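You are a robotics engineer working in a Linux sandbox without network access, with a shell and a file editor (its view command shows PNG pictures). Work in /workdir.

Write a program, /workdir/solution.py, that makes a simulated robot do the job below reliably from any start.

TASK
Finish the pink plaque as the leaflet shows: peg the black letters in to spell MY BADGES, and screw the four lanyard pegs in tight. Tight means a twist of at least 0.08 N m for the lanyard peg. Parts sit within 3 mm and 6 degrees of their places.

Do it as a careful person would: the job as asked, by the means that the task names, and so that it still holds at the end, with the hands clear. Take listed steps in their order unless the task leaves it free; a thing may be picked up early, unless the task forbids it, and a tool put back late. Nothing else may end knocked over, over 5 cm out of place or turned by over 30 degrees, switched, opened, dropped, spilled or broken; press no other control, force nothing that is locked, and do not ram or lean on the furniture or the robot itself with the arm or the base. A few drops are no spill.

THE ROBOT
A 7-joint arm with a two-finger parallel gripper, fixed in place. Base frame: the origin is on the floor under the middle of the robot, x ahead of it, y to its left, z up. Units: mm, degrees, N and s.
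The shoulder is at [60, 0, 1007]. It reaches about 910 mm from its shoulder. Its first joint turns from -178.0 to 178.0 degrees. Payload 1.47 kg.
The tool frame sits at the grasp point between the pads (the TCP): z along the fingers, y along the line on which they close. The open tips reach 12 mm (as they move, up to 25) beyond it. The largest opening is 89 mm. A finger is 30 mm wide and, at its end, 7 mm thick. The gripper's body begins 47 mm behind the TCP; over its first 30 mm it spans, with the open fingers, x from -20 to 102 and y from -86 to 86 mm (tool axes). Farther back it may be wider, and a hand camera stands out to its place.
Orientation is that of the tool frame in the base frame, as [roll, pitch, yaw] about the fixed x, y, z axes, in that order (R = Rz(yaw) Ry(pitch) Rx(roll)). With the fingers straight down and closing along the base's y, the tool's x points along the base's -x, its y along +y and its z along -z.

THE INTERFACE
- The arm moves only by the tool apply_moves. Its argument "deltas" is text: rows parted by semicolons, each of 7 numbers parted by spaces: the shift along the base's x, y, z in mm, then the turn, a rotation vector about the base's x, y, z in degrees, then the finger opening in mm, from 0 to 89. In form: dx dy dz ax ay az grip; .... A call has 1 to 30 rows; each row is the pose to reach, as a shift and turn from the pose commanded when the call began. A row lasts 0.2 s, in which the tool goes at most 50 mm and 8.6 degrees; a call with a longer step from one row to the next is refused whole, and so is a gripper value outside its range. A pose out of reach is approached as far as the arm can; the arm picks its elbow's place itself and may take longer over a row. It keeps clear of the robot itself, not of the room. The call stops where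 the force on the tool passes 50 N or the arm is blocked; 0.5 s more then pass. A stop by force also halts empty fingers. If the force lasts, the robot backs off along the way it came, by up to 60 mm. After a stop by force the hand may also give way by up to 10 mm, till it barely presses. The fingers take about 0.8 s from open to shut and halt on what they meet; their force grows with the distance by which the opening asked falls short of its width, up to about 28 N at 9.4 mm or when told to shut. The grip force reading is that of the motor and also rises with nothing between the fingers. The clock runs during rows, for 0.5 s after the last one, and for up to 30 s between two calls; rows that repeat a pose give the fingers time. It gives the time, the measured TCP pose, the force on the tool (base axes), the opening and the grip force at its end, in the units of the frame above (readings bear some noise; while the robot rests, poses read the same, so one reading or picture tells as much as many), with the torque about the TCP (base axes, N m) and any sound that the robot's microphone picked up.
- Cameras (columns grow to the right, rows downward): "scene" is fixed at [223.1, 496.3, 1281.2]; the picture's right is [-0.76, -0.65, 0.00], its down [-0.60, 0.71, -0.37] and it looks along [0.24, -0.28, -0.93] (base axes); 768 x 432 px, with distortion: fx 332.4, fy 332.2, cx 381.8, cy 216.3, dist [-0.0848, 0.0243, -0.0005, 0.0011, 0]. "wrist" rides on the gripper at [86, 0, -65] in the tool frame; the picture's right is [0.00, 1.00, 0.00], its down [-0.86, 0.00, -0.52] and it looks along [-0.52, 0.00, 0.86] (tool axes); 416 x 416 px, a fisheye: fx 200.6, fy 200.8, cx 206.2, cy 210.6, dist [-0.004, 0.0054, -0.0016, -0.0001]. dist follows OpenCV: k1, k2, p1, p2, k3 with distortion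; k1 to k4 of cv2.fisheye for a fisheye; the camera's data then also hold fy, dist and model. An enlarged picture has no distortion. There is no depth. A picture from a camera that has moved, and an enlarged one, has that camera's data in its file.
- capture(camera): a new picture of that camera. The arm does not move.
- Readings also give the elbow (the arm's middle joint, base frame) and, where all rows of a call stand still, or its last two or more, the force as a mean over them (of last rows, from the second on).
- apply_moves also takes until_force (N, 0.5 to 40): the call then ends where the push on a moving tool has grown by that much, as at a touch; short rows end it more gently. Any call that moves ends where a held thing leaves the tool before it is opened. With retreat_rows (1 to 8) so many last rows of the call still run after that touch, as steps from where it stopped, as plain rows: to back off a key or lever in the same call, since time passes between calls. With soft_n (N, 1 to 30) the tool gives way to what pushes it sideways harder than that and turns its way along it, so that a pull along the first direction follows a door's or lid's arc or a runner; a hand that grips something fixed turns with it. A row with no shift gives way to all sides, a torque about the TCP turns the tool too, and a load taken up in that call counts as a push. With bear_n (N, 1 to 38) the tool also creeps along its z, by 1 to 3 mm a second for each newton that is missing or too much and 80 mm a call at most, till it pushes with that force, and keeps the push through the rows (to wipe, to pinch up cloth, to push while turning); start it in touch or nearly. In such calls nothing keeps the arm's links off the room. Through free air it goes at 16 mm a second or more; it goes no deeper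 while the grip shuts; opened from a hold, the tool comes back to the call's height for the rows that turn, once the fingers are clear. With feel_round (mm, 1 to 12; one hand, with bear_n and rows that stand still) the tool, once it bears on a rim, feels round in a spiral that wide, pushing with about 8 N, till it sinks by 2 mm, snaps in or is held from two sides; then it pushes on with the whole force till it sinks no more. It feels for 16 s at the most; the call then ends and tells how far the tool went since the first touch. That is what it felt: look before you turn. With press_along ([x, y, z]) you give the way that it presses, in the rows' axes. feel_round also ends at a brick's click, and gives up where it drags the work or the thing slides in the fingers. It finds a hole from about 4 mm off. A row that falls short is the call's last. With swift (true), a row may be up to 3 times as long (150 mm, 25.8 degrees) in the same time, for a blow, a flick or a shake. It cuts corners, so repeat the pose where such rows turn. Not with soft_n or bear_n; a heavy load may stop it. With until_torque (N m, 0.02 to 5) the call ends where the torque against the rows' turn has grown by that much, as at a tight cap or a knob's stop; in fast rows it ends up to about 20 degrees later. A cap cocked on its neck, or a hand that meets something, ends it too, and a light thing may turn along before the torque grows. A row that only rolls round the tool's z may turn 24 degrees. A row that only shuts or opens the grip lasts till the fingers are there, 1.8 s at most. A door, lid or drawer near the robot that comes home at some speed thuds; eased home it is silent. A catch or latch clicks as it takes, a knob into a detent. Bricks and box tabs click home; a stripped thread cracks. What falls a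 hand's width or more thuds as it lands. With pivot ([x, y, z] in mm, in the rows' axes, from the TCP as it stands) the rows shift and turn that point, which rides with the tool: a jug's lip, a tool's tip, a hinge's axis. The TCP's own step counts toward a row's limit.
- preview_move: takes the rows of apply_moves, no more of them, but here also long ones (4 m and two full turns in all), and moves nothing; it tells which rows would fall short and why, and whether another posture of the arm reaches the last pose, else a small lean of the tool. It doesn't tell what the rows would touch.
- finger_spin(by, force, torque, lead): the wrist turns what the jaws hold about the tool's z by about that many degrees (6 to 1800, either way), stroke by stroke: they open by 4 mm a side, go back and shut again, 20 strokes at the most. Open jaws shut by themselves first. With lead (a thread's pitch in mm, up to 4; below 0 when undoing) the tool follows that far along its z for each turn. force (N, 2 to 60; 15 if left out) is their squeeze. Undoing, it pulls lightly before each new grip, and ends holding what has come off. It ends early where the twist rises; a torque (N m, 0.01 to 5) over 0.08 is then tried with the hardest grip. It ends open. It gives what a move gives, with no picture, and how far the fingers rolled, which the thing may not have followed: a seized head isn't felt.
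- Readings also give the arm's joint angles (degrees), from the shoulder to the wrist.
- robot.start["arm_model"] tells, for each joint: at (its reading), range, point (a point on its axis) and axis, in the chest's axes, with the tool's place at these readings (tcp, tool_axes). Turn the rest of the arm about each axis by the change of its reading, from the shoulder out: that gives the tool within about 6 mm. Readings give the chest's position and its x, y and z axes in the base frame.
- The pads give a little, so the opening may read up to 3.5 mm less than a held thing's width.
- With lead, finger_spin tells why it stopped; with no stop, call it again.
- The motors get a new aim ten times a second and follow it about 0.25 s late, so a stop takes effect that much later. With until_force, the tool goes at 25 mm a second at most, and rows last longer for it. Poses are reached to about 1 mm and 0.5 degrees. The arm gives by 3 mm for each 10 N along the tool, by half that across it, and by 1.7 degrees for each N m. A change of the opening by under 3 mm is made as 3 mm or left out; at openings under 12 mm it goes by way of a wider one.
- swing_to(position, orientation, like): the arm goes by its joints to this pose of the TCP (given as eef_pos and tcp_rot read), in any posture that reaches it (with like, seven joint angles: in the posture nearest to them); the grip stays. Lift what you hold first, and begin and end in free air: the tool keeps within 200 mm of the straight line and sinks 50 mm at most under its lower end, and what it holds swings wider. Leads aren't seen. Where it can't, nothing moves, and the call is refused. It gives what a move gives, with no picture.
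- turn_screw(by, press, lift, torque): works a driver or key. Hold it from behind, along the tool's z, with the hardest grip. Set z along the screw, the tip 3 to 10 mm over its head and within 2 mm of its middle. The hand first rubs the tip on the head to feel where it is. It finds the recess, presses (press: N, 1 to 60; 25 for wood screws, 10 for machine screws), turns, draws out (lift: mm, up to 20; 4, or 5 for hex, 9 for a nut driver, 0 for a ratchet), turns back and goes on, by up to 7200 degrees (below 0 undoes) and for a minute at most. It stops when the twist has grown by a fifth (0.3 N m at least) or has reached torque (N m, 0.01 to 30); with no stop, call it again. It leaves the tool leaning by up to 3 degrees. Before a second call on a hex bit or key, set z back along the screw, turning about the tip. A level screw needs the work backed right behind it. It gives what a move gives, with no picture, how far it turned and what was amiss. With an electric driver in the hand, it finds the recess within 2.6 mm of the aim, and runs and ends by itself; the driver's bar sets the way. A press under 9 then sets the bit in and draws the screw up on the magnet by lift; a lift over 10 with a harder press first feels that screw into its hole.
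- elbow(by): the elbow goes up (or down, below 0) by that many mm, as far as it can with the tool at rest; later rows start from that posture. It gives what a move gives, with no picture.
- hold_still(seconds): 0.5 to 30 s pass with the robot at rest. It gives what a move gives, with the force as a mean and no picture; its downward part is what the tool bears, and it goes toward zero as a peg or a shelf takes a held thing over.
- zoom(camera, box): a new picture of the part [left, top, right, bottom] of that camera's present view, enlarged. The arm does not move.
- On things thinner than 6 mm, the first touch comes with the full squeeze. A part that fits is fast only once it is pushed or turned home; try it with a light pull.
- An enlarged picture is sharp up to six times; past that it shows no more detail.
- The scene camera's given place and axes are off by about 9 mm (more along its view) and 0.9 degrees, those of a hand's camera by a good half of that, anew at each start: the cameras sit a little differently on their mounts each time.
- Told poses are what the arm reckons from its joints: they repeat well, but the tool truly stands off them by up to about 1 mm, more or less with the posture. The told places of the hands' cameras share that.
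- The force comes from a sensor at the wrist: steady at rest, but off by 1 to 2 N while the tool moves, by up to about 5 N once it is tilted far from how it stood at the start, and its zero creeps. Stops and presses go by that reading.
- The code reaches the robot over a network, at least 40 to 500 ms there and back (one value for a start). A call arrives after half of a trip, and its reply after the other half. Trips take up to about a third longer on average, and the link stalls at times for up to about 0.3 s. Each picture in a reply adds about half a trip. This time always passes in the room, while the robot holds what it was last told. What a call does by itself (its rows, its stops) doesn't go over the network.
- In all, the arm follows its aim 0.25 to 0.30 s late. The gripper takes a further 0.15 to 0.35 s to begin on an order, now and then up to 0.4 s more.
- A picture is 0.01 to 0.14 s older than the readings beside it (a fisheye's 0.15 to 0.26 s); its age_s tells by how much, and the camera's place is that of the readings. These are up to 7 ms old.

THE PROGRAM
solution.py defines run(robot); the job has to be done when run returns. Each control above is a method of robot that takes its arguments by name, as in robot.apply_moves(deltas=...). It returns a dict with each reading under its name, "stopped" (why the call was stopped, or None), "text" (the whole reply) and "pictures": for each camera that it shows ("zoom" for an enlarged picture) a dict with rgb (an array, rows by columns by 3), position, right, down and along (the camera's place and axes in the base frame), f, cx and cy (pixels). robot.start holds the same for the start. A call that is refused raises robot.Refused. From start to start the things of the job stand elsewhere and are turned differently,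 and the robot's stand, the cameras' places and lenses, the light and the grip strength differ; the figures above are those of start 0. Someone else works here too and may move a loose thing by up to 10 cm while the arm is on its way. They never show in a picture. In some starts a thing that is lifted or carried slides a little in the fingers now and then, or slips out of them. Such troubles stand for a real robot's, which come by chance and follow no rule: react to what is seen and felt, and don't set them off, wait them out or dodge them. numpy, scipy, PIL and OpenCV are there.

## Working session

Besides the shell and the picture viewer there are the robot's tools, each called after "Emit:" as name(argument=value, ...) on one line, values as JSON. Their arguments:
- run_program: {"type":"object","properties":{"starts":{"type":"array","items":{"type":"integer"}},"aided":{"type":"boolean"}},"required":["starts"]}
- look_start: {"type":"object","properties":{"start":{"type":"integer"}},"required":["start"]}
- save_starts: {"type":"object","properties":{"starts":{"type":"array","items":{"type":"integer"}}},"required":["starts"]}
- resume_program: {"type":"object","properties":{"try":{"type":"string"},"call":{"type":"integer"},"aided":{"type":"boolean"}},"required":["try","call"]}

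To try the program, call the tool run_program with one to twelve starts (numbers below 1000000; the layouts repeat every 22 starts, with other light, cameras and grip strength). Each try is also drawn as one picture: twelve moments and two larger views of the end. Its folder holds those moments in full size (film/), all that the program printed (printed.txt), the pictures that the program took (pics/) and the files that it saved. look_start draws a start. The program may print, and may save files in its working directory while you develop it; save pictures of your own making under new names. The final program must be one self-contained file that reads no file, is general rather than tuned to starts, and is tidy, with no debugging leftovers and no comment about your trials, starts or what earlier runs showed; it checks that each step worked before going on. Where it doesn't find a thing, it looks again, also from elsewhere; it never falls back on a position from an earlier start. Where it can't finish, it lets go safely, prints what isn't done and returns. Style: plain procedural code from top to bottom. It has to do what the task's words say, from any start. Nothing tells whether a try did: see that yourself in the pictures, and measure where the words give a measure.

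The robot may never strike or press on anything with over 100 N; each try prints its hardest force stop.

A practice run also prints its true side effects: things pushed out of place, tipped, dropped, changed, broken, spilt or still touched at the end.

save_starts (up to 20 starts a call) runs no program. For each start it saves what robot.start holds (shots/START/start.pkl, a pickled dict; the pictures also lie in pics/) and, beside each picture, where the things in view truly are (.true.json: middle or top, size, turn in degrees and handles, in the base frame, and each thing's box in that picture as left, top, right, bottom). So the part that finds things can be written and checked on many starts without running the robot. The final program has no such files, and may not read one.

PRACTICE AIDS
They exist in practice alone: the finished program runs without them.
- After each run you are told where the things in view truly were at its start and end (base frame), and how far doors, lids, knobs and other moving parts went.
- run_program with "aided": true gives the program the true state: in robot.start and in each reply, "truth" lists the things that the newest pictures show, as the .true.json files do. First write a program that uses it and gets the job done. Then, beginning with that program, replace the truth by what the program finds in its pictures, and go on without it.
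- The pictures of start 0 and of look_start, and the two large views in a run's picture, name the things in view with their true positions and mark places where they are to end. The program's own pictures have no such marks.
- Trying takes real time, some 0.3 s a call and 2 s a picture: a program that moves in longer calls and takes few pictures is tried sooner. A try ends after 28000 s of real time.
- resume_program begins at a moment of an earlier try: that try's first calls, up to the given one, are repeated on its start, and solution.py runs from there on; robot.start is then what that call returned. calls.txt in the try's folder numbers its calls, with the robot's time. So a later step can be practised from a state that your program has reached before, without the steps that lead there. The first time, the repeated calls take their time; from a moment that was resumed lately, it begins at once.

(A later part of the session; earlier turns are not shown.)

```bash
cd /workdir && cat src/b_shapes.py src/c_room.py src/e_see.py
```

```text
# ---------------------------------------------------------------- shapes of the parts

GRID = 0.25


def stroke_distance(strokes, P):
    start, along = strokes[:, :2], strokes[:, 2:4] - strokes[:, :2]
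    w = P[:, None] - start
    t = np.clip((w * along).sum(-1) / np.maximum((along ** 2).sum(-1), 1e-9), 0, 1)
    return (norm(w - t[..., None] * along) - strokes[:, 4]).min(1)


def letter_shape(name):
    strokes = np.array([(*a, *b, radius) for lines, radius in zip(GLYPHS[name], (STROKE, SERIF))
                        for line in lines for a, b in zip(line, line[1:])], float)
    g = np.arange(-45, 45.01, GRID)
    solid = np.array([stroke_distance(strokes, np.column_stack([g, np.full(len(g), y)])) < 0 for y in g])
    loops = cv2.findContours(solid.astype(np.uint8), cv2.RETR_LIST, cv2.CHAIN_APPROX_NONE)[0]
    rim = np.vstack([loop[::2, 0] for loop in loops]) * GRID - 45
    for _ in range(3):
        d = stroke_distance(strokes, rim)
        normals = unit(np.column_stack([stroke_distance(strokes, rim + e) - d for e in 1e-3 * np.eye(2)]))
        rim = rim - d[:, None] * normals
    face = np.argwhere(solid[::12, ::12])[:, ::-1] * 12 * GRID - 45
    cloud = np.vstack([np.column_stack([rim[::4], np.full(len(rim[::4]), z)]) for z in (0, 4, 8, THICK)]
                      + [np.column_stack([face, np.full(len(face), THICK)])])
    middle = np.append((rim.min(0) + rim.max(0)) / 2, THICK / 2)
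    return SimpleNamespace(name=name, solid=solid, rim=rim, normals=normals, cloud=cloud, middle=middle)


def peg_shape():
    sides = unit(np.diff(PEG_PROFILE, axis=0)) @ [[0, 1], [-1, 0]]
    flanks = np.array([(*(a + t * (b - a)), *side) for a, b, side in zip(PEG_PROFILE, PEG_PROFILE[1:], sides)
                       for t in np.linspace(0, 1, int(norm(b - a) / 0.7) + 2)[1:-1]])
    ridges = np.array([(*corner, angle, heading(above), heading(below))
                       for corner, below, above in zip(PEG_PROFILE[1:], sides, sides[1:]) for angle in range(0, 360, 5)])
    rings = [(h, np.interp(h, *PEG_PROFILE[1:].T)) for h in (0, 3, 8, 14, 20, 24, 27, 31, 34, 37, 40, 41.5)]
    cloud = np.array([about_z(a) @ (r, 0, h) for h, r in rings + [(-4, 3), (-STUD, 3)] for a in range(0, 360, 20)])
    return SimpleNamespace(name=PEG, flanks=flanks, ridges=ridges, cloud=cloud, middle=np.array([0, 0, 24.0]))


SHAPES = {name: letter_shape(name) for name in GLYPHS}
SHAPES[PEG] = peg_shape()


def contains(shape, X):
    z = X[..., 2]
    if shape.name == PEG:
        return (z > 0) & (np.hypot(X[..., 0], X[..., 1]) < np.interp(z, *PEG_PROFILE[1:].T))
    cell = np.clip(np.rint((X[..., :2] + 45) / GRID).astype(int), 0, len(shape.solid) - 1)
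    return (z > 0.3) & (z < THICK - 0.5) & shape.solid[cell[..., 1], cell[..., 0]]


def rays_meet(shape, eye, X):
    """Whether the lines from eye through the points X meet the shape (all in its frame)."""
    d = unit(X - eye)
    if shape.name == PEG:
        t = (d @ (shape.middle - eye))[:, None] + np.linspace(-26, 26, 36)
    else:
        t = (np.linspace(0.4, THICK - 0.6, 8) - eye[2]) / np.where(abs(d[:, 2:]) < 1e-3, 1e-3, d[:, 2:])
    return contains(shape, eye + t[..., None] * d[:, None]).any(1)


def peg_outline(shape, eye):
    h, r, nh, nr = shape.flanks.T
    c = (r + nh * (h - eye[2]) / np.maximum(nr, 1e-6)) / max(norm(eye[:2]), 1e-6)
    seen = abs(c) < 1
    a = np.radians(heading(eye)) + np.concatenate([np.arccos(c[seen]), -np.arccos(c[seen])])
    h, r, nh, nr = np.tile(shape.flanks[seen].T, 2)
    X, out = np.column_stack([r * np.cos(a), r * np.sin(a), h]), np.column_stack([nr * np.cos(a), nr * np.sin(a), nh])
    h, r, a, above, below = shape.ridges.T
    radial = np.column_stack([np.cos(np.radians(a)), np.sin(np.radians(a)), 0 * a])
    ridge = r[:, None] * radial + h[:, None] * UP
    across = unit(np.cross(np.cross(UP, radial), ridge - eye))
    across *= np.sign(dot(across, radial))[:, None]
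    seen = (above < angle_between(UP, across)) & (angle_between(UP, across) < below)
    return np.vstack([X, ridge[seen]]), np.vstack([out, across[seen]])


def letter_outline(shape, eye):
    rim, n = shape.rim, shape.normals
    flat = np.column_stack([n, np.zeros(len(n))])
    out = unit(np.cross(np.cross(UP, flat), np.column_stack([rim, np.full(len(rim), THICK / 2)]) - eye))
    out *= np.sign(dot(out, flat))[:, None]
    bevels = np.array([(-0.7, THICK), (0, THICK - 0.7), (0, 0.5), (-0.5, 0)])
    inset, z = bevels[(np.column_stack([dot(out, flat), out[:, 2]]) @ bevels.T).argmax(1)].T
    edge_on = np.flatnonzero(abs(dot(unit(rim - eye[:2]), n)) < 0.07)[:30]
    walls = [np.column_stack([rim[edge_on], np.full(len(edge_on), height)]) for height in (2, 6, 10)]
    return np.vstack([np.column_stack([rim + inset[:, None] * n, z])] + walls), np.vstack([out] + 3 * [flat[edge_on]])


def outline(shape, eye, every=1):
    """Points of the shape's outline as seen from eye, with the outward direction at each."""
    X, out = (v[::every] for v in (peg_outline if shape.name == PEG else letter_outline)(shape, eye))
    # Narrow gaps lie in shadow and show no edge.
    free = ~np.any([rays_meet(shape, eye, X + gap * out) for gap in (0.4, 1.5, 4, 7)], axis=0)
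    return X[free], out[free]


# ---------------------------------------------------------------- room for the hand

# Boxes (low corner, high corner): a finger's are measured from the middle of its pad's end.
FINGER = np.array([((-15, 0, -20), (15, 7, 0)), ((-15, 0, -40), (15, 14, -20)), ((-17, 0, -75), (17, 30, -40))], float)
BODY = np.array([((-20, -86, -80), (20, 86, -47)), ((20, -22, -115), (104, 22, -47)),
                 ((-42, -62, -170), (42, 62, -77)), ((-50, -50, -290), (50, 50, -170))], float)
CHART_CORNER, CHART_CELLS = np.array([-400, -600]), 1600


def box_skin(box, step):
    X = np.column_stack(combinations(*(np.linspace(a, b, int(np.ceil((b - a) / step)) + 1) for a, b in box.T)))
    return X[((X == box[0]) | (X == box[1])).any(1)]


TIP_SKIN = box_skin(FINGER[0], 3.5)
FINGER_SKIN = np.vstack([box_skin(FINGER[1], 7), box_skin(FINGER[2], 10)])
BODY_SKIN = np.vstack([box_skin(box, 18) for box in BODY])


def fingertip(opening):
    """How far the tips reach beyond the TCP; the fingers swing on 55 mm links."""
    return np.sqrt(55 ** 2 - (opening / 2 - 8.94) ** 2) - 30.04


def on_fingers(X, opening):
    """Points given for one finger, on both fingers and in the tool frame."""
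    one = X + np.stack([0 * opening, opening / 2, fingertip(opening)], -1)[..., None, :]
    return np.concatenate([one, one * [1, -1, 1]], -2)


def chart_cells(X):
    cell = np.clip(np.rint(X[..., :2] - CHART_CORNER).astype(int), 0, CHART_CELLS - 1)
    return cell[..., 1], cell[..., 0]


def disc(radius):
    return cv2.getStructuringElement(cv2.MORPH_ELLIPSE, (2 * radius + 1, 2 * radius + 1))


def rectangle(size):
    return np.array([(1, 1), (1, -1), (-1, -1), (-1, 1)]) * size[:2] / 2


def leaflet_top(S, X):
    """The height of the tent-shaped leaflet over the points; till it is found, it may be anywhere behind the plaque."""
    if S.leaflet is None:
        rise = 2 * (to_local(S.bench, X)[..., 1] - 85)
    else:
        inside = LEAFLET_SIZE[:2] / 2 + 10 - abs(to_local(S.leaflet, X)[..., :2])
        rise = np.minimum(12 * inside[..., 0], inside[..., 1] * 2 * LEAFLET_SIZE[2] / LEAFLET_SIZE[1])
    return S.table + np.clip(rise, 0, LEAFLET_SIZE[2] + 15)


def chart(S, without=None):
    """Maps of the heights on the bench in 1 mm cells, with things widened by three margins."""
    heights = np.full((CHART_CELLS, CHART_CELLS), S.table, np.float32)
    slabs = list(S.racks.values()) + [(S.plaque, np.vstack([PLAQUE_END, -PLAQUE_END]))] * (S.plaque is not None)
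    for pose, corners in slabs:
        cells = chart_cells(corners @ pose[0][:, :2].T + pose[1])
        cv2.fillPoly(heights, [np.column_stack(cells[::-1]).astype(np.int32)], float(pose[1][2]))
    for X in [to_world(part.pose, part.shape.cloud) for part in S.parts if part is not without] + S.clutter:
        np.maximum.at(heights, chart_cells(X), X[:, 2])
    if S.bench is not None:
        x, y = np.meshgrid(*(np.arange(0, CHART_CELLS, 4) + 1.5 + c for c in CHART_CORNER))
        heights = np.maximum(heights, cv2.resize(np.float32(leaflet_top(S, np.stack([x, y, 0 * x], -1))), heights.shape))
    tight = cv2.dilate(heights, disc(2))
    easy = cv2.dilate(tight, disc(4))
    return SimpleNamespace(tight=tight, easy=easy, wide=cv2.dilate(cv2.dilate(easy, disc(4)), disc(5)))


def headroom(heights, tool, X):
    """The least height above the map of the points X, which ride with the tool."""
    W = X @ tool[0].swapaxes(-1, -2) + tool[1][..., None, :]
    return (W[..., 2] - heights[chart_cells(W)]).min(-1)


def hand_room(room, tool, opening):
    """What is to spare, in mm of height, under the hand at work among the things."""
    return np.minimum.reduce([headroom(room.tight, tool, on_fingers(TIP_SKIN, opening)) - 1.2,
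                              headroom(room.easy, tool, on_fingers(FINGER_SKIN, opening)) - 3,
                              headroom(room.wide, tool, BODY_SKIN) - 7])


def travel_room(S, room, tool):
    """What is to spare under the hand and its load on the way; unseen parts are allowed for."""
    X = [BODY_SKIN, on_fingers(np.vstack([TIP_SKIN[::3], FINGER_SKIN[::2]]), np.float64(S.width))]
    if S.load is not None:
        X.append(to_world(S.in_hand, S.load.shape.cloud[::3]))
    return headroom(np.maximum(room.wide, S.table + 34), tool, np.vstack(X)) - (12 if S.load else 22)


# ---------------------------------------------------------------- pictures


def mount_camera(S, view):
    """Sets a wrist view's true pose from the tool's pose and the measured mounting."""
    R, p = view.tool
    view.pose = R @ CAMERA_AXES @ turn(S.mount[3:]), p + R @ (CAMERA_AT + S.mount[:3])
    return view


def make_view(picture):
    rgb = np.asarray(picture["rgb"], np.float32)
    axes = np.array([picture["right"], picture["down"], picture["along"]], float).T
    # Wood and pink paint score high in `warm`; the black parts score low even where they shine.
    warm = cv2.GaussianBlur(rgb[..., 0] - 0.7 * rgb[..., 1:].min(2), (0, 0), 0.7)
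    return SimpleNamespace(rgb=rgb, grey=rgb @ np.float32([0.3, 0.59, 0.11]),
                           warm=warm / max(np.percentile(warm, 85), 30), f=float(picture["f"]),
                           centre=np.array([picture["cx"], picture["cy"]], float),
                           pose=(Rotation.from_matrix(axes).as_matrix(), np.array(picture["position"], float)),
                           tool=None, opening=None)


def look(S, target, radius):
    """An enlarged wrist picture of a disc round the target."""
    lens = S.robot.start["pictures"]["wrist"]
    rim = about_z(np.arange(0, 360, 15))[:, :, 0] * radius + target
    d = to_local(mount_camera(S, SimpleNamespace(tool=(S.R, S.p))).pose, np.vstack([rim - 15 * UP, rim + 15 * UP]))
    slopes = np.clip(d[:, :2] / np.maximum(d[:, 2:], 1), -1.5, 1.5)
    half = max(np.ptp(slopes, axis=0).max() / 2, 0.17)
    corners = (slopes.min(0) + slopes.max(0)) / 2 + half * np.array([(-1, -1), (-1, 1), (1, -1), (1, 1)])
    x, y = np.sort(lens["f"] * np.arctan(norm(corners))[:, None] * unit(corners) + (lens["cx"], lens["cy"]), axis=0).T
    box = np.clip([x[1], y[1], x[2], y[2]], 0, lens["rgb"].shape[1::-1] * 2)
    if min(box[2:] - box[:2]) < 15:
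        raise Setback("a place is out of the camera's sight")
    reply = S.robot.zoom(camera="wrist", box=box.tolist())
    view = make_view(reply["pictures"]["zoom"])
    view.tool, view.opening, view.target = (view.pose[0] @ CAMERA_AXES.T, S.p), S.width, target
    return mount_camera(S, view)


def project(view, X):
    Y = to_local(view.pose, X)
    return Y[..., :2] / np.maximum(Y[..., 2:], 1e-3) * view.f + view.centre


def onto_plane(view, pixels, z):
    R, eye = view.pose
    d = np.column_stack([(pixels - view.centre) / view.f, np.ones(len(pixels))]) @ R.T
    return eye + d * ((z - eye[2]) / np.minimum(d[:, 2], -1e-3))[:, None]


def sample(image, pixels):
    pixels = np.clip(pixels, -9, 9999).astype(np.float32)
    return cv2.remap(image, pixels[..., 0], pixels[..., 1], cv2.INTER_LINEAR, borderMode=cv2.BORDER_REPLICATE)


def in_sight(view, X):
    """Whether points lie inside the picture and not in line with the fingers."""
    pixels = project(view, X)
    seen = np.all((pixels > 2) & (pixels < np.array(view.grey.shape[::-1]) - 3), axis=-1)
    if view.tool is None:
        return seen
    if not hasattr(view, "fingers"):
        view.fingers = np.zeros(view.grey.shape, np.uint8)
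        corners = [np.column_stack(combinations(*box.T + [-1.2, 1.2])) for box in [*FINGER, BODY[0]]]
        for box in [*on_fingers(np.vstack(corners[:3]), np.float64(view.opening)).reshape(6, 8, 3), corners[3]]:
            corners = project(view, to_world(view.tool, box))
            cv2.fillConvexPoly(view.fingers, cv2.convexHull(np.int32(np.clip(corners, -1e5, 1e5))), 1)
    cell = np.clip(pixels, 0, np.array(view.grey.shape[::-1]) - 1).astype(int)
    return seen & (view.fingers[cell[..., 1], cell[..., 0]] == 0)


def plan_grid(centre, half, cell):
    """A level square grid of points round a centre."""
    g = np.arange(-half, half + cell / 2, cell)
    x, y = np.meshgrid(g, g)
    return np.stack([x, y, 0 * x], -1) + centre


# ---------------------------------------------------------------- fitting shapes to pictures


def edge_offsets(view, X, out, reach):
    """How far outward of each point the picture turns from black to background, and if it does."""
    pixel = norm(X.mean(0) - view.pose[1]) / view.f
    step = max(reach / 14, pixel / 2)
    k = max(2, int(round(1.6 * pixel / step)))
    n = int(np.ceil(reach / step)) + k
    s = np.arange(-n, n + 1) * step
    pixels = project(view, X[:, None] + s[:, None] * out[:, None])
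    warm, grey = sample(view.warm, pixels), sample(view.grey, pixels)
    inner, outer = warm[:, :-2 * k], warm[:, 2 * k:]
    rise = np.log((grey[:, 2 * k:] + 12) / (grey[:, :-2 * k] + 12))
    edge = (inner < 0.42) & (outer > 0.17) & (outer > 1.4 * inner + 0.05) & (rise > 0.3)
    strength = np.where(edge, np.minimum(rise, 1.2) * (1 - 0.6 * abs(s[k:-k]) / s[-k - 1]), 0)
    around = strength.argmax(1)[:, None] + np.arange(-k, 3 * k)
    around = np.clip(around, 0, len(s) - 2)
    slope = np.take_along_axis(np.diff(grey ** 1.6, axis=1), around, 1)
    slope = np.maximum(slope - 0.35 * slope.max(1, keepdims=True), 0) + 1e-9
    return (slope * (s[around] + step / 2)).sum(1) / slope.sum(1), edge.any(1)


def fit_shape(shape, pose, views, reaches=(5, 4, 3, 2, 1.5, 1, 0.7, 0.7), every=1, others=()):
    """Draws the shape's outline onto the edges in the views, but not where it runs into other parts.

    Returns the pose and the share of the outline that then lies on an edge."""
    share = 0.0
    for reach in reaches:
        rows, offsets, close, total = [], [], 0, 0
        for view in views:
            X, out = outline(shape, to_local(pose, view.pose[1]), every)
            seen = in_sight(view, to_world(pose, X)) & in_sight(view, to_world(pose, X + reach * out))
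            for other in others:
                beside = to_local(other.pose, to_world(pose, X + 1.5 * out))
                seen &= ~rays_meet(other.shape, to_local(other.pose, view.pose[1]), beside)
            if seen.sum() < 8:
                continue
            X, out = X[seen], out[seen]
            offset, found = edge_offsets(view, to_world(pose, X), out @ pose[0].T, reach)
            rows.append(np.hstack([out, np.cross(X - shape.middle, out) / 25])[found])
            offsets.append(offset[found])
            close += (found & (abs(offset) < 0.15 + 0.5 * norm(pose[1] - view.pose[1]) / view.f)).sum()
            total += len(X)
        if sum(map(len, offsets)) < 15:
            return pose, 0.0
        J, e, x = np.vstack(rows), np.concatenate(offsets), np.zeros(6)
        for _ in range(4):
            w = 1 / (1 + ((e - J @ x) / (0.25 * reach)) ** 2)
            x = np.linalg.solve((J.T * w) @ J + (0.002 * reach ** 2 * w.sum() / 4 + 0.01) * np.eye(6), J.T @ (w * e))
        spin = turn(np.degrees(x[3:] / 25))
        pose, share = compose(pose, (spin, x[:3] + shape.middle - spin @ shape.middle)), close / total
    return pose, share


# ---------------------------------------------------------------- the plaque


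def pinkness(rgb):
    r, g, b = np.moveaxis(np.float32(rgb), -1, 0)
    return 1.5 * (r + b - 2 * g) / (r + g + b + 30) * ((r > 60) & (b > 0.5 * r) & (r > g))


def pink_mask(view):
    return pinkness(cv2.GaussianBlur(view.rgb, (0, 0), 1)) > 0.075


def round_spots(strength, where, grid, cell):
    """The middles and diameters of the round spots in a map."""
    labels, _ = ndimage.label(ndimage.binary_fill_holes(strength > 1))
    for k, box in enumerate(ndimage.find_objects(labels), 1):
        box = tuple(slice(max(s.start - 4, 0), s.stop + 4) for s in box)
        blob = labels[box] == k
        if not 5 < blob.sum() * cell ** 2 < 160:
            continue
        near = ndimage.binary_dilation(blob, iterations=3)
        if not where[box][near].all():
            continue
        peak = min(np.percentile(strength[box][blob], 90), 3.0)
        weight = np.where(ndimage.binary_erosion(blob, iterations=3), 1, np.clip(3 * strength[box] / peak - 1, 0, 1))[near]
        X = grid[box][near]
        narrow, wide = 4 * np.sqrt(np.maximum(np.linalg.eigvalsh(np.cov(X[:, :2].T, aweights=weight)), 0))
        if wide < 1.6 * narrow:
            yield np.average(X, axis=0, weights=weight), (narrow + wide) / 2


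def plan_picture(view, centre, radius, cell):
    """The view laid on a level grid: the grid, its colours, the colours round about, and what is in sight."""
    grid = plan_grid(centre, radius, cell)
    rgb = sample(cv2.GaussianBlur(view.rgb, (0, 0), 0.5), project(view, grid))
    return grid, rgb, np.float32(cv2.medianBlur(np.uint8(rgb), 2 * int(11 / cell) + 1)), in_sight(view, grid)


def find_marks(view, centre, radius):
    """The places, at the centre's height, of the holes and brass inserts in a pink face."""
    grid, rgb, paint, seen = plan_picture(view, centre, radius, 0.45)
    dark = 1 - rgb[..., 0] / (paint[..., 0] + 1)
    pale = 1 - pinkness(rgb) / np.maximum(pinkness(paint), 0.04)
    pink = seen & (pinkness(paint) > 0.045)
    inserts = [X for X, size in round_spots(np.maximum(dark, pale) / 0.45, pink, grid, 0.45) if 7.5 < size < 13]
    holes = [X for X, size in round_spots(dark / 0.3, pink, grid, 0.45)
             if 3.5 < size < 7.5 and all(norm(X - insert) > 8 for insert in inserts)]
    return np.array(holes + inserts).reshape(-1, 3)


def level_fit(pattern, points):
    """The level pose that takes the pattern's points nearest to the given ones."""
    a, b = pattern[:, :2] - pattern[:, :2].mean(0), points[:, :2] - points[:, :2].mean(0)
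    R = about_z(np.degrees(np.arctan2((a[:, 0] * b[:, 1] - a[:, 1] * b[:, 0]).sum(), (a * b).sum())))
    return R, np.append(points[:, :2].mean(0) - R[:2, :2] @ pattern[:, :2].mean(0), points[:, 2].mean())


def match_pattern(pattern, points, tolerance, near=None, within=(40, 10)):
    """The level pose that lays most of the pattern on the points, with the pairs (point, pattern).

    With near, only poses within so many mm and degrees of that one count."""
    best, pairs, score = None, np.zeros((0, 2), int), 0
    tree = cKDTree(pattern[:, :2])
    spans = norm(pattern[:, None, :2] - pattern[:, :2])
    for i, j in zip(*np.triu_indices(len(points), 1)):
        span = norm(points[i, :2] - points[j, :2])
        for a, b in np.argwhere((abs(spans - span) < tolerance + 0.03 * span) & (20 < spans) & (spans < 240)):
            pose = level_fit(pattern[[a, b]], points[[i, j]])
            if near is not None and (norm((pose[1] - near[1])[:2]) > within[0]
                                     or angle_between(pose[0][:, 0], near[0][:, 0]) > within[1]):
                continue
            for gate in (2 * tolerance, tolerance):
                d, nearest = tree.query(to_local(pose, points)[:, :2])
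                hit = np.flatnonzero(d < gate)
                if len(hit) >= 2:
                    pose = level_fit(pattern[nearest[hit]], points[hit])
            value = (1 - (d[hit] / tolerance) ** 2 / 2).sum()
            if value > score and len(hit) >= 2:
                best, pairs, score = pose, np.column_stack([hit, nearest[hit]]), value
        if len(pairs) >= max(6, 0.7 * len(points)):
            break
    return best, pairs


def calibrate(S, sightings):
    """Finds the camera's mounting and the plaque's pose from marks seen in several views."""
    R0, t0 = S.plaque
    count = 2 * sum(len(marks) for _, marks, _ in sightings)

    def residuals(x):
        S.mount, S.plaque = x[:6], (about_z(x[9]) @ R0, t0 + x[6:9])
        wobble, errors = x[10:].reshape(-1, 6), []
        for (view, marks, pixels), w in zip(sightings, wobble):
            R, eye = mount_camera(S, view).pose
            view.pose = turn(w[3:]) @ R, eye + w[:3]
            errors.append((project(view, to_world(S.plaque, MARKS[marks])) - pixels).ravel() / 0.15)
        return np.concatenate(errors + [(wobble / np.repeat([0.2, 0.03], 3)).ravel(), x[:6] / np.repeat([8, 1], 3)])

    x, errors = gauss_newton(residuals, np.concatenate([S.mount, np.zeros(4 + 6 * len(sightings))]), count)
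    return np.percentile(abs(errors), 80) < 3 and abs(x[10:].reshape(-1, 6)[:, :3]).max() < 1.2
```

```bash
cd /workdir && cat src/f_find.py src/g_survey.py
```

```text
# ---------------------------------------------------------------- finding the plaque


def pink_slab(view, z):
    """The rough pose of the pink patch that is most like the plaque in size, or None."""
    labels, count = ndimage.label(ndimage.binary_opening(pink_mask(view)))
    best, least = None, 450
    for k in 1 + np.flatnonzero(np.bincount(labels.ravel())[1:] > 300):
        X = onto_plane(view, np.argwhere(labels == k)[:, ::-1], z)
        middle, sides, angle = cv2.minAreaRect(np.float32(X[:, :2]))
        misfit = abs(max(sides) - PLAQUE_SIZE[0]) + 3 * abs(min(sides) - PLAQUE_SIZE[1])
        if misfit < least and 300 < norm(middle - SHOULDER[:2]) < 900:
            best, least = (about_z(angle + 90 * (sides[1] > sides[0])), np.append(middle, z)), misfit
    return best


def set_bench(S):
    """The bench's frame: x along the plaque and y away from the robot."""
    R, t = S.plaque
    S.bench = R @ about_z(0 if R[:, 1] @ outward(t) > 0 else 180), t - PLAQUE_SIZE[2] * UP
    S.table = S.bench[1][2]


def on_bench(S, along, across, height=0.0):
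    return to_world(S.bench, np.array([along, across, height], float))


def find_plaque(S):
    """Finds the plaque from high up, then its marks from nearer."""
    z = BENCH_HEIGHT + PLAQUE_SIZE[2]
    rows, columns = S.robot.start["pictures"]["scene"]["rgb"].shape[:2]
    hint = pink_slab(make_view(S.robot.zoom(camera="scene", box=[0, 0, columns, rows])["pictures"]["zoom"]), z)
    ahead = heading(outward(S.p if hint is None else hint[1]))
    for side in (0, -30, 30, -55, 55):
        out = about_z(ahead + side)[:, 0]
        target = SHOULDER * LEVEL + 570 * out + z * UP
        S.plaque = S.bench = None
        aim(S, chart(S), target, target - 160 * out + 330 * UP)
        S.plaque = pink_slab(look(S, target, 330), z)
        if S.plaque is None:
            continue
        set_bench(S)
        for along in (0, -90, 90):
            target = on_bench(S, along, 0, PLAQUE_SIZE[2])
            aim(S, chart(S), target, on_bench(S, along, -50, 250))
            pose, pairs = match_pattern(MARKS, find_marks(look(S, target, 130), target, 150), 3.5)
            if len(pairs) >= 7:
                S.plaque = pose
                return set_bench(S)
    raise Setback("the plaque was not found")


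def measure_camera(S):
    """Looks at the plaque's marks with the hand turned several ways, to learn how the camera sits."""
    nearest = np.clip(to_local(S.bench, SHOULDER)[0], -80, 80)
    room, views = chart(S), []
    for along, across, height, spin, pitch in ((0, -50, 220, -145, 0), (0, -30, 190, -80, 24), (-40, -20, 250, -70, -15),
                                               (40, 0, 200, 0, -10), (-20, -30, 240, 80, 24), (0, -50, 210, 145, 0)):
        target = on_bench(S, nearest + along, 0, PLAQUE_SIZE[2])
        aim(S, room, target, on_bench(S, nearest + along, across, height), [spin], [0], [pitch])
        views.append((look(S, target, 120), target))
    for tolerance in (3.5, 1.5):
        sightings = []
        for view, target in views:
            X = find_marks(mount_camera(S, view), target * LEVEL + S.plaque[1] * UP, 135)
            pairs = match_pattern(MARKS, X, tolerance, S.plaque)[1]
            if len(pairs) >= 4:
                sightings.append((view, pairs[:, 1], project(view, X[pairs[:, 0]])))
        agreed = len(sightings) >= 3 and calibrate(S, sightings)
    if len(sightings) < 5 or not agreed:
        S.mount = np.zeros(6)
        raise Setback("the views of the plaque do not agree")
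    set_bench(S)


# ---------------------------------------------------------------- finding the parts

CELL = 1.5


def middle_of(part):
    return to_world(part.pose, part.shape.middle)


def all_but(parts, *left_out):
    return [part for part in parts if not any(part is other for other in left_out)]


def dowel_places(part):
    return to_world(part.pose, np.array([(x, y, 0.0) for x, y in DOWELS.get(part.shape.name, [(0, 0)])]))


def resting_poses(shape):
    """The ways in which a part may rest: its orientation and the usual heights of its middle."""
    if shape.name == PEG:
        return [(about_z(yaw) @ turn([0, 82, 0]), (12, 29)) for yaw in range(0, 360, 10)] + [(np.eye(3), (40, 48))]
    line = unit(np.append(np.subtract(*DOWELS[shape.name]), 0))
    return [(about_z(yaw) @ turn(tilt * line), (14, 22, 30)) for yaw in range(0, 360, 10) for tilt in (-26, -13, 0, 13, 26)]


RESTING = {name: resting_poses(shape) for name, shape in SHAPES.items()}


def silhouette(shape, pose, view, grid):
    return rays_meet(shape, to_local(pose, view.pose[1]), to_local(pose, grid.reshape(-1, 3))).reshape(grid.shape[:2])


def blackness(S, view, grid):
    """1 where something black lies on the bench, 0 where not, and 0.5 where the view cannot tell."""
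    r, _, b = np.moveaxis(view.rgb, -1, 0)
    bench = ndimage.binary_opening((view.warm > 0.5) & (b < 0.75 * r) | pink_mask(view), iterations=2)
    hull = np.zeros(bench.shape, np.float32)
    if bench.sum() > 50:
        cv2.fillConvexPoly(hull, cv2.convexHull(np.int32(np.argwhere(bench)[:, ::-1])), 1)
    black = np.clip((0.36 - view.warm) / 0.1, 0, 1) * (view.grey < 0.6 * np.percentile(view.grey, 85))
    pixels = project(view, grid)
    return np.float32(np.where(in_sight(view, grid) & (sample(hull, pixels) > 0.5), sample(np.float32(black), pixels), 0.5))


def on_leaflet(S, view, X):
    """Whether the view shows the leaflet in the direction of the points."""
    path = X + np.linspace(0, 0.8, 12)[:, None, None] * (view.pose[1] - X)
    return (leaflet_top(S, path) > path[..., 2] + 25).any(0)


def unexplained(S, view, grid):
    """Where the view shows something black and thick that is none of the known parts."""
    known = np.zeros(grid.shape[:2], np.uint8)
    for part in S.parts:
        near = norm(grid - onto_plane(view, project(view, middle_of(part)[None]), grid[0, 0, 2])) < 48
        known[near] |= silhouette(part.shape, part.pose, view, grid[near][None])[0]
    black = (blackness(S, view, grid) > 0.6) & (cv2.dilate(known, disc(2)) == 0)
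    black[black] = ~on_leaflet(S, view, grid[black])
    return cv2.morphologyEx(np.uint8(black), cv2.MORPH_OPEN, disc(2))


def in_line(shape, R, view, X, z):
    """The pose with its middle at height z on the line from the camera through X."""
    eye = view.pose[1]
    return R, eye + (X - eye) * (z - eye[2]) / (X[2] - eye[2]) - R @ shape.middle


def guesses(S, view, spot, shapes):
    """The shapes and poses whose silhouettes best match what is black near the spot."""
    grid, patch, found = plan_grid(spot, 36, CELL), blackness(S, view, plan_grid(spot, 60, CELL)), []
    for shape in shapes:
        for R, heights in RESTING[shape.name]:
            z = S.table + np.array(heights)
            inside = np.uint8(silhouette(shape, in_line(shape, R, view, spot, z[0]), view, grid))
            ring = cv2.dilate(inside, disc(2)) - inside
            match = cv2.matchTemplate(patch, np.float32(inside / inside.sum() - ring / ring.sum()), cv2.TM_CCORR)
            _, score, _, place = cv2.minMaxLoc(match)
            found.append((score, shape, in_line(shape, R, view, spot + np.append(np.array(place) * CELL - 24, 0), z[0]), z))
    return [guess for guess in sorted(found, key=lambda guess: -guess[0])[:6] if guess[0] > 0.45]


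def best_views(views, X, least=0.5):
    """The three views that show the place round X most fully, sharply and from above."""
    ring, shown = about_z(np.arange(0, 360, 20))[:, :, 0] * 28 + X, []
    for view in views:
        share, line = in_sight(view, ring).mean(), view.pose[1] - X
        if share > least:
            shown.append((share ** 3 * view.f * line[2] ** 2 / norm(line) ** 3, view))
    return [view for _, view in sorted(shown, key=lambda s: -s[0])[:3]]


def identify(S, view, spot, views):
    """The part that lies at a black spot in the view, or None."""
    best, sure = None, {part.shape.name for part in S.parts if part.seat is not None or part.score > 1.6} - {PEG}
    for match, shape, pose, levels in guesses(S, view, spot, [SHAPES[name] for name in SHAPES if name not in sure]):
        rough = fit_shape(shape, pose, [view], (3, 2, 1.5), 2)[0]
        for z in levels:
            pose = in_line(shape, rough[0], view, to_world(rough, shape.middle), z)
            pose, share = fit_shape(shape, pose, best_views(views, to_world(pose, shape.middle)), (4, 3, 2, 1.2, 0.8), 2)
            part = SimpleNamespace(shape=shape, pose=pose, score=share + match, seat=None)
            if share > 0.45 and part.score > (best.score if best else 1.1) and 5 < middle_of(part)[2] - S.table < 56:
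                best = part
    return best


def find_parts(S, views):
    """Adds the parts that the views show to the known ones."""
    for view in views:
        grid = plan_grid(view.target * LEVEL + (S.table + 16) * UP, 210, CELL)
        untried = cv2.blur(np.float32(in_sight(view, grid)), (37, 37)) > 0.8
        for _ in range(12):
            density = cv2.GaussianBlur(np.float32(unexplained(S, view, grid)), (0, 0), 8) * untried
            if density.max() < 0.15:
                break
            spot = grid[np.unravel_index(density.argmax(), density.shape)]
            untried &= norm(grid - spot) > 24
            part = identify(S, (best_views(views, spot) + [view])[0], spot, views)
            if part is None:
                continue
            rivals = [other for other in S.parts if norm(middle_of(other) - middle_of(part)) < 18
                      or other.shape is part.shape and part.shape.name != PEG]
            if all(other.seat is None and other.score < part.score for other in rivals):
                S.parts = all_but(S.parts, *rivals) + [part]


def find_racks(S, views):
    """Finds the drying strip and block by their holes and by the parts that stand in them."""
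    top, holes = S.table + STRIP_SIZE[2], []
    for part in S.parts:
        if part.pose[0][2, 2] > 0.995 and abs(part.pose[1][2] - top) < 2.5 and part.seat is None:
            holes += list(dowel_places(part))
    for view in views:
        grid, rgb, around, seen = plan_picture(view, view.target * LEVEL + top * UP, 180, 0.6)
        wood = seen & (around[..., 2] < 0.85 * around[..., 1]) & (around[..., 1] > 0.7 * around[..., 0])
        for X, size in round_spots((1 - rgb[..., 1] / (around[..., 1] + 1)) / 0.25, wood, grid, 0.6):
            if 5 < size < 9.5 and all(norm((X - other) * LEVEL) > 5 for other in holes):
                holes.append(X)
    holes = np.array(holes).reshape(-1, 3) * LEVEL + top * UP
    for name, size, pattern, least in (("strip", STRIP_SIZE, STRIP_HOLES, 6), ("block", BLOCK_SIZE, BLOCK_HOLES, 3)):
        pose, pairs = match_pattern(pattern, holes, 2.0)
        if len(pairs) >= least:
            S.racks[name] = pose, rectangle(size)
            holes = holes[(abs(to_local(pose, holes)[:, :2]) > size[:2] / 2).any(1)]


def find_clutter(S, views):
    """Notes pink things other than the plaque as obstacles."""
    S.clutter = []
    for view in views:
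        grid = plan_grid(view.target * LEVEL + (S.table + 18) * UP, 180, CELL)
        pink = (sample(np.float32(pink_mask(view)), project(view, grid)) > 0.5) & in_sight(view, grid)
        pink &= (abs(to_local(S.plaque, grid)[..., :2]) > PLAQUE_SIZE[:2] / 2 + 22).any(-1)
        pink[pink] = ~on_leaflet(S, view, grid[pink])
        pink = cv2.morphologyEx(cv2.morphologyEx(np.uint8(pink), cv2.MORPH_OPEN, disc(2)), cv2.MORPH_CLOSE, disc(7))
        S.clutter.append(grid[pink > 0] + 2 * UP)


def find_leaflet(S, views):
    """Finds the leaflet as the place behind the plaque where no view shows the bench's wood."""
    grid, tint = to_world(S.bench, plan_grid(STILL, 800, 4)[120:340]), 0
    for view in views:
        r, g, b = np.moveaxis(sample(view.rgb, project(view, grid)), -1, 0)
        tint = np.maximum(tint, in_sight(view, grid) * (g - b) / (r + 20))
    wood = np.float32(ndimage.binary_opening(tint > 0.55 * np.median(tint[15:60, 130:270])))
    S.leaflet, best = None, 0.55
    for yaw in range(-26, 27, 2):
        x, y, _ = np.moveaxis(plan_grid(STILL, 300, 4)[20:-45] @ about_z(yaw), -1, 0)
        beyond = np.maximum(abs(x) - LEAFLET_SIZE[0] / 2, -y - LEAFLET_SIZE[1] / 2)
        inside, around = (beyond < 0) & (y < -40), (beyond >= 0) & (beyond < 24) & (y < -40)
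        match = cv2.matchTemplate(wood[70:], np.float32(around / around.sum() - 4 * inside / inside.sum()), cv2.TM_CCORR)
        _, score, _, (column, row) = cv2.minMaxLoc(match)
        if score > best:
            S.leaflet, best = (S.bench[0] @ about_z(yaw), grid[70 + row + 55, column + 75]), score


# ---------------------------------------------------------------- keeping track of things


def refit(S, part, pose, views):
    """Fits a known part anew from pose; an S is nearly the same upside down, so both ways are tried."""
    others = [other for other in all_but(S.parts, part) if norm(middle_of(other) - to_world(pose, part.shape.middle)) < 80]
    fit = fit_shape(part.shape, pose, views, others=others)
    if part.shape.name == "S" and part.seat is None:
        other = fit_shape(part.shape, compose(fit[0], (about_z(180), STILL)), views, others=others)
        fit = other if other[1] > fit[1] + 0.04 else fit
    return fit


def refresh(S, parts, views):
    """Fits the parts to the views that show them, and forgets those that are no longer there."""
    for part in parts:
        shown = best_views(views, middle_of(part))
        if shown:
            pose, share = refit(S, part, part.pose, shown)
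            if share > 0.45:
                part.pose = pose
            else:
                S.parts, S.last_seen = all_but(S.parts, part), middle_of(part)


def seat_error(S, part, seat):
    """How far the part is off the seat: sideways, upward and in degrees."""
    R, t = compose(invert(S.plaque), part.pose)
    return norm((t - seat)[:2]), t[2], angle_between(R[:, 2], UP) if part.shape.name == PEG else norm(turn_of(R))


def assign_seats(S):
    """Notes which parts are in their holes."""
    for part in S.parts:
        peg, part.seat = part.shape.name == PEG, None
        for k, (name, seat) in enumerate(JOBS):
            if name == part.shape.name and np.all(np.array(seat_error(S, part, seat)) < ((4, 9, 9) if peg else (2.5, 6, 9))):
                part.seat = k


def move_plaque(S, pose):
    for part in S.parts:
        if part.seat is not None:
            part.pose = compose(compose(pose, invert(S.plaque)), part.pose)
    S.plaque = pose


def track_plaque(S, view):
    """Follows the plaque by the free marks that the view shows."""
    found = find_marks(view, view.target * LEVEL + S.plaque[1] * UP, 150)
    if not len(found):
        return
    off, marks = cKDTree(to_world(S.plaque, MARKS)[:, :2]).query(found[:, :2])
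    if (off < 6).mean() < 0.5:
        raise Setback("the plaque has moved")
    pixels, marks = project(view, found[off < 6]), MARKS[marks[off < 6]]
    middle = to_world(S.plaque, marks).mean(0)

    def moved(x):
        return compose((about_z(x[3]), middle + x[:3] - about_z(x[3]) @ middle), S.plaque)

    def residuals(x):
        return np.concatenate([(project(view, to_world(moved(x), marks)) - pixels).ravel() / 0.25, x / (3, 3, 0.5, 0.5)])

    move_plaque(S, moved(gauss_newton(residuals, np.zeros(4), pixels.size)[0]))


def place_plaque(S, views):
    """Finds the plaque anew by its marks and by the parts that stand in it."""
    points = [X for part in S.parts for X in dowel_places(part)
              if part.pose[0][2, 2] > 0.99 and -1.5 < part.pose[1][2] - S.plaque[1][2] < (8 if part.shape.name == PEG else 3)]
    for view in views:
        points += [X for X in find_marks(view, view.target * LEVEL + S.plaque[1] * UP, 150) if all(norm(X - Y) > 6 for Y in points)]
    pose, matched = match_pattern(MARKS, np.reshape(points, (-1, 3)) * LEVEL + S.plaque[1] * UP, 2.5)
    if len(matched) >= 8:
        S.plaque = pose
    assign_seats(S)


def survey(S, near=None):
    """Looks over the whole bench, or over the place round near, and notes what lies there."""
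    S.surveys += 1
    shift, room, views = (0, 80, -40)[(S.surveys - 1) % 3], chart(S), []
    stations = [(along - shift, -175) for along in range(-480, 481, 160)] + [(along + shift, 25) for along in range(480, -481, -160)]
    if near is not None:
        stations = to_local(S.bench, near)[:2] + about_z(np.arange(0, 360, 90) + shift)[:, :2, 0] * 75
    set_grip(S, 89)
    for along, across in stations:
        try:
            aim(S, room, on_bench(S, along, across), on_bench(S, along, min(across - 40, 20), 240))
            views.append(look(S, on_bench(S, along, across), 165))
        except Setback as trouble:
            print("One place was not looked at:", trouble)
    if near is None:
        find_leaflet(S, views)
    refresh(S, S.parts, views)
    find_parts(S, views)
    place_plaque(S, views)
    if near is None:
        find_racks(S, views)
        find_clutter(S, views)
```

```bash
cd /workdir && cat src/h_plan.py
```

```text
# ---------------------------------------------------------------- planning grasps

PICK_GAP, RELEASE_GAP, SPARE_GAP = 3.5, 2.5, 3.0  # between a pad and the part


def grasp_axes(closing, pitch):
    """The tool's orientation over a part, closing along a level direction and pitched about it."""
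    y = about_z(closing)[:, :, 0]
    z = turn(y * pitch[:, None]) @ -UP
    return np.stack([np.cross(y, z), y, z], -1)


def pairs(first, second):
    return (grid.ravel() for grid in np.meshgrid(first, second, indexing="ij"))


def grasp_set(R, tips, width, cost):
    return SimpleNamespace(tool=(R, tips - R[:, :, 2] * fingertip(width)[:, None]), width=width, cost=cost)


def letter_grasps(shape):
    """Tool poses in the letter's frame at which the pads meet walls that face each other."""
    closing, side, pitch, depth = combinations(range(0, 360, 5), range(-30, 31, 3), range(-48, 49, 8), (-1.5, 2.5, 4.5, 6.5))
    R = grasp_axes(closing, pitch)
    across = np.cross(R[:, :, 1], -UP)
    tips = shape.middle * LEVEL + side[:, None] * across + (depth + 15 * abs(np.sin(np.radians(pitch))))[:, None] * UP
    hull = cv2.convexHull(np.float32(shape.rim))[:, 0]
    outer = np.flatnonzero([cv2.pointPolygonTest(hull, tuple(X), True) < 5 for X in shape.rim.tolist()])[::2]
    wall = np.column_stack([shape.rim[outer], np.full(len(outer), THICK - 0.7)])
    x, y, z = (R[:, :, k] @ wall.T - dot(R[:, :, k], tips)[:, None] for k in range(3))
    reached = (abs(x) < 17.5 + 9 * abs(np.sin(np.radians(pitch)))[:, None]) & (z < 1)
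    firm = (abs(x) < 12.5) & (z < -4) & (abs(R[:, :2, 1] @ shape.normals[outer].T) > 0.92)
    low, high = np.where(reached, y, 99).min(1), np.where(reached, y, -99).max(1)
    along = across @ (wall - shape.middle).T
    (a0, a1), (b0, b1) = ((np.where(touch, along, 99).min(1), np.where(touch, along, -99).max(1))
                          for touch in (firm & (y < low[:, None] + 0.4), firm & (y > high[:, None] - 0.4)))
    width, skew = high - low, np.maximum(a0 - b1, b0 - a1)
    good = (skew < 0.15 * width) & (a0 <= a1) & (b0 <= b1) & (width > 20)
    off_middle = np.maximum.reduce([np.maximum(a0, b0), -np.minimum(a1, b1), 0 * a0])
    cost = np.maximum(skew, -6) / 4 + off_middle / 12 + (pitch / 25) ** 2 + abs(depth - 2.5) / 4 + abs(side) / 40
    tips += R[:, :, 1] * ((low + high) / 2)[:, None]
    # For a letter at the edge of the arm's reach, the hand may also lean a little across the pads.
    k, roll = pairs(np.flatnonzero(good), (0, -10, 10))
    k, roll = (v[(roll == 0) | (depth[k] == 4.5)] for v in (k, roll))
    lean = abs(np.sin(np.radians(roll)))
    return grasp_set(R[k] @ turn(np.outer(roll, [1, 0, 0])), tips[k] - (lean * width[k] / 2)[:, None] * UP,
                     width[k] + lean * THICK, cost[k] + abs(roll) / 2)


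def peg_grasps():
    """Tool poses in the peg's frame: across its head, or end to end where the head is hemmed in."""
    closing, pitch, side, depth = combinations(range(0, 360, 10), range(-110, 111, 5), (-7, 0, 7), (4.5, 7.5))
    R = grasp_axes(closing, pitch)
    across = (R, HEAD * UP + R[:, :, 0] * side[:, None] + R[:, :, 2] * depth[:, None], np.full(len(R), 25.9),
              abs(side) / 14 + (7.5 - depth) / 4 + abs(pitch) / 90)
    closing, flip, skew, roll, side = combinations(range(0, 360, 10), (-90, 90), range(-24, 25, 12), (-8, 0, 8), (-8, -4, 0, 4, 8))
    R = grasp_axes(closing, 0 * flip + 90) @ about_z(flip + skew) @ turn(np.outer(roll, [1, 0, 0]))
    lengthwise = (R, 17 * UP + R[:, :, 0] * side[:, None] + 5 * R[:, :, 2], np.full(len(R), 50.0),
                  3 + abs(side) / 6 + abs(skew) / 12 + abs(roll) / 8)
    return grasp_set(*(np.concatenate(both) for both in zip(across, lengthwise)))


GRASPS = {name: letter_grasps(SHAPES[name]) for name in GLYPHS}
GRASPS[PEG] = peg_grasps()


def way_in(R):
    """The direction from which the hand comes: the steepest one along the pads."""
    y = R[..., 1]
    return unit(UP - y * y[..., 2:])


def fits(room, tool, width, gap):
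    """Whether the hand has room to come in with this gap and to shut."""
    before = shifted(tool, 10 * way_in(tool[0]))
    return np.minimum.reduce([hand_room(room, tool, width), hand_room(room, tool, width + 2 * gap),
                              hand_room(room, before, width + 2 * gap)]) > 0


def effort(room, tool, width, gap, cost, enough=150):
    """Adds to the cost how awkward each tool pose is, and makes it infinite where the pose will not do.

    The poses are tried from the cheapest on, till there are enough good ones."""
    strain = np.maximum(joints_for(tool)[1], joints_for(shifted(tool, 40 * way_in(tool[0])))[1])
    tips = headroom(room.tight, tool, on_fingers(np.array([(-15, 7, 0), (15, 7, 0.0)]), width + 2 * gap))
    cost = np.where((strain < 1) & (tips > 0), cost + 2 * strain ** 2 + (angle_between(tool[0][..., 2], -UP) / 40) ** 2, np.inf)
    order, total = np.argsort(cost)[:np.isfinite(cost).sum()], np.full(len(cost), np.inf)
    for k in np.array_split(order, len(order) // 200 + 1):
        k = k[fits(room, some(tool, k), width[k], gap)]
        total[k] = cost[k] + 1.5 * ~fits(room, some(tool, k), width[k], gap + SPARE_GAP)
        if np.isfinite(total).sum() >= enough:
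            break
    return total


def cheapest(cost, most):
    return np.argsort(cost)[:min(most, np.isfinite(cost).sum())]


def goals(S, part, seat):
    """The poses in which the part is let go at its seat; a peg may be turned any way."""
    if part.shape.name == PEG:
        R = about_z(np.arange(0, 360, 10))
        return compose(S.plaque, (R, np.tile(seat + UNSCREWED * UP, (len(R), 1))))
    return compose(S.plaque, (np.eye(3)[None], seat[None]))


def plan_move(room, grasps, pose, targets, cost):
    """The best grasp of a part at pose with which it can be let go at one of the targets, or None."""
    cost = effort(room, compose(pose, grasps.tool), grasps.width, PICK_GAP, cost, 4000 // len(targets[0]))
    g, t = pairs(cheapest(cost, 20000 // len(targets[0])), np.arange(len(targets[0])))
    cost = effort(room, compose(some(targets, t), some(grasps.tool, g)), grasps.width[g], RELEASE_GAP, cost[g])
    for k in cheapest(cost, 1):
        return SimpleNamespace(index=g[k], grasp=some(grasps.tool, g[k]), width=grasps.width[g[k]],
                               target=some(targets, t[k]), cost=cost[k])
    return None


def laid_poses(S, room, shape):
    """Poses in which the part could be laid down for a while on a free place of the plaque or the strip."""
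    spots = [to_world(S.plaque, np.array([x, y, 0.0])) for y in (-30, 0, 20) for x in range(-190, 191, 20)]
    holes = [to_world(S.plaque, MARKS)]
    if "strip" in S.racks:
        spots += [to_world(S.racks["strip"][0], np.array([x, 0, 0.0])) for x in range(-240, 241, 20)]
        holes.append(S.racks["strip"][0][1] + STRIP_HOLES @ S.racks["strip"][0][0][:, :2].T)
    free = []
    for spot in sorted(spots, key=lambda X: abs(norm((X - SHOULDER) * LEVEL) - 520)):
        if room.wide[chart_cells(plan_grid(spot, 30, 6))].max() < spot[2] + 4 and all(norm(spot - X) > 45 for X in free):
            free.append(spot)
    spot, yaw = pairs(np.arange(len(free[:6])), np.arange(0, 360, 15))
    R = about_z(yaw) @ turn([0, 82 * (shape.name == PEG), 0])
    t = np.reshape(free, (-1, 3))[spot] - R @ shape.middle + (11.6 if shape.name == PEG else DOWEL + THICK / 2) * UP
    clear = np.ones(len(t), bool)
    for x, y in DOWELS.get(shape.name, []):
        clear &= cKDTree(np.vstack(holes)[:, :2]).query((R @ (x, y, 0) + t)[:, :2])[0] > 8
    return R[clear], t[clear]


def plan_detour(S, room, part, targets, cost, final_cost):
    """The best move to a place from which the part can then be taken to one of the targets, or None."""
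    grasps, laid = GRASPS[part.shape.name], laid_poses(S, room, part.shape)
    if not len(laid[0]):
        return None
    R = laid[0][0] @ grasps.tool[0]
    g, t = pairs(np.flatnonzero((R[:, 2, 2] < -0.75) & (abs(R[:, 2, 1]) < 0.1)), np.arange(0, len(targets[0]), 2))
    at_seat = effort(room, compose(some(targets, t), some(grasps.tool, g)), grasps.width[g], RELEASE_GAP, final_cost[g], 2000)
    good = cheapest(at_seat, 2000)
    good = good[np.unique(g[good], return_index=True)[1]]
    k, t = pairs(good[::len(good) // 150 + 1], np.arange(len(laid[0])))
    onward = effort(room, compose(some(laid, t), some(grasps.tool, g[k])), grasps.width[g[k]], PICK_GAP, at_seat[k], 4000)
    onward = onward.reshape(-1, len(laid[0])).min(0, initial=np.inf)
    for most in (12, 100) * bool(np.isfinite(onward).any()):
        move = plan_move(room, grasps, part.pose, some(laid, cheapest(onward, most)), cost)
        if move is not None:
            return move
    return None


def plan(S, part, seat):
    """How to take the part to its seat, or else to a place from which it can be taken there; or None."""
    grasps, targets, room = GRASPS[part.shape.name], goals(S, part, seat), chart(S, part)
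    cost = grasps.cost + S.shunned.get(part.shape.name, 0)
    seen = cost
    if part.shape.name == PEG:
        axis = part.pose[0][:, 2]
        if axis[2] < 0.9:
            across = unit(np.cross(UP, axis))
            part.pose = np.column_stack([np.cross(across, axis), across, axis]), part.pose[1]
        # Seen end on, a peg's head hides its stud from the camera.
        sight = angle_between(HEAD * UP - compose(grasps.tool, (np.eye(3), CAMERA_AT))[1], -UP)
        seen = np.where(sight > 21, cost + np.maximum(40 - sight, 0) / 12, np.inf)
    direct = plan_move(room, grasps, part.pose, targets, seen)
    move = direct or plan_detour(S, room, part, targets, cost, seen)
    if move is not None:
        move.part, move.final = part, move is direct
    return move
```

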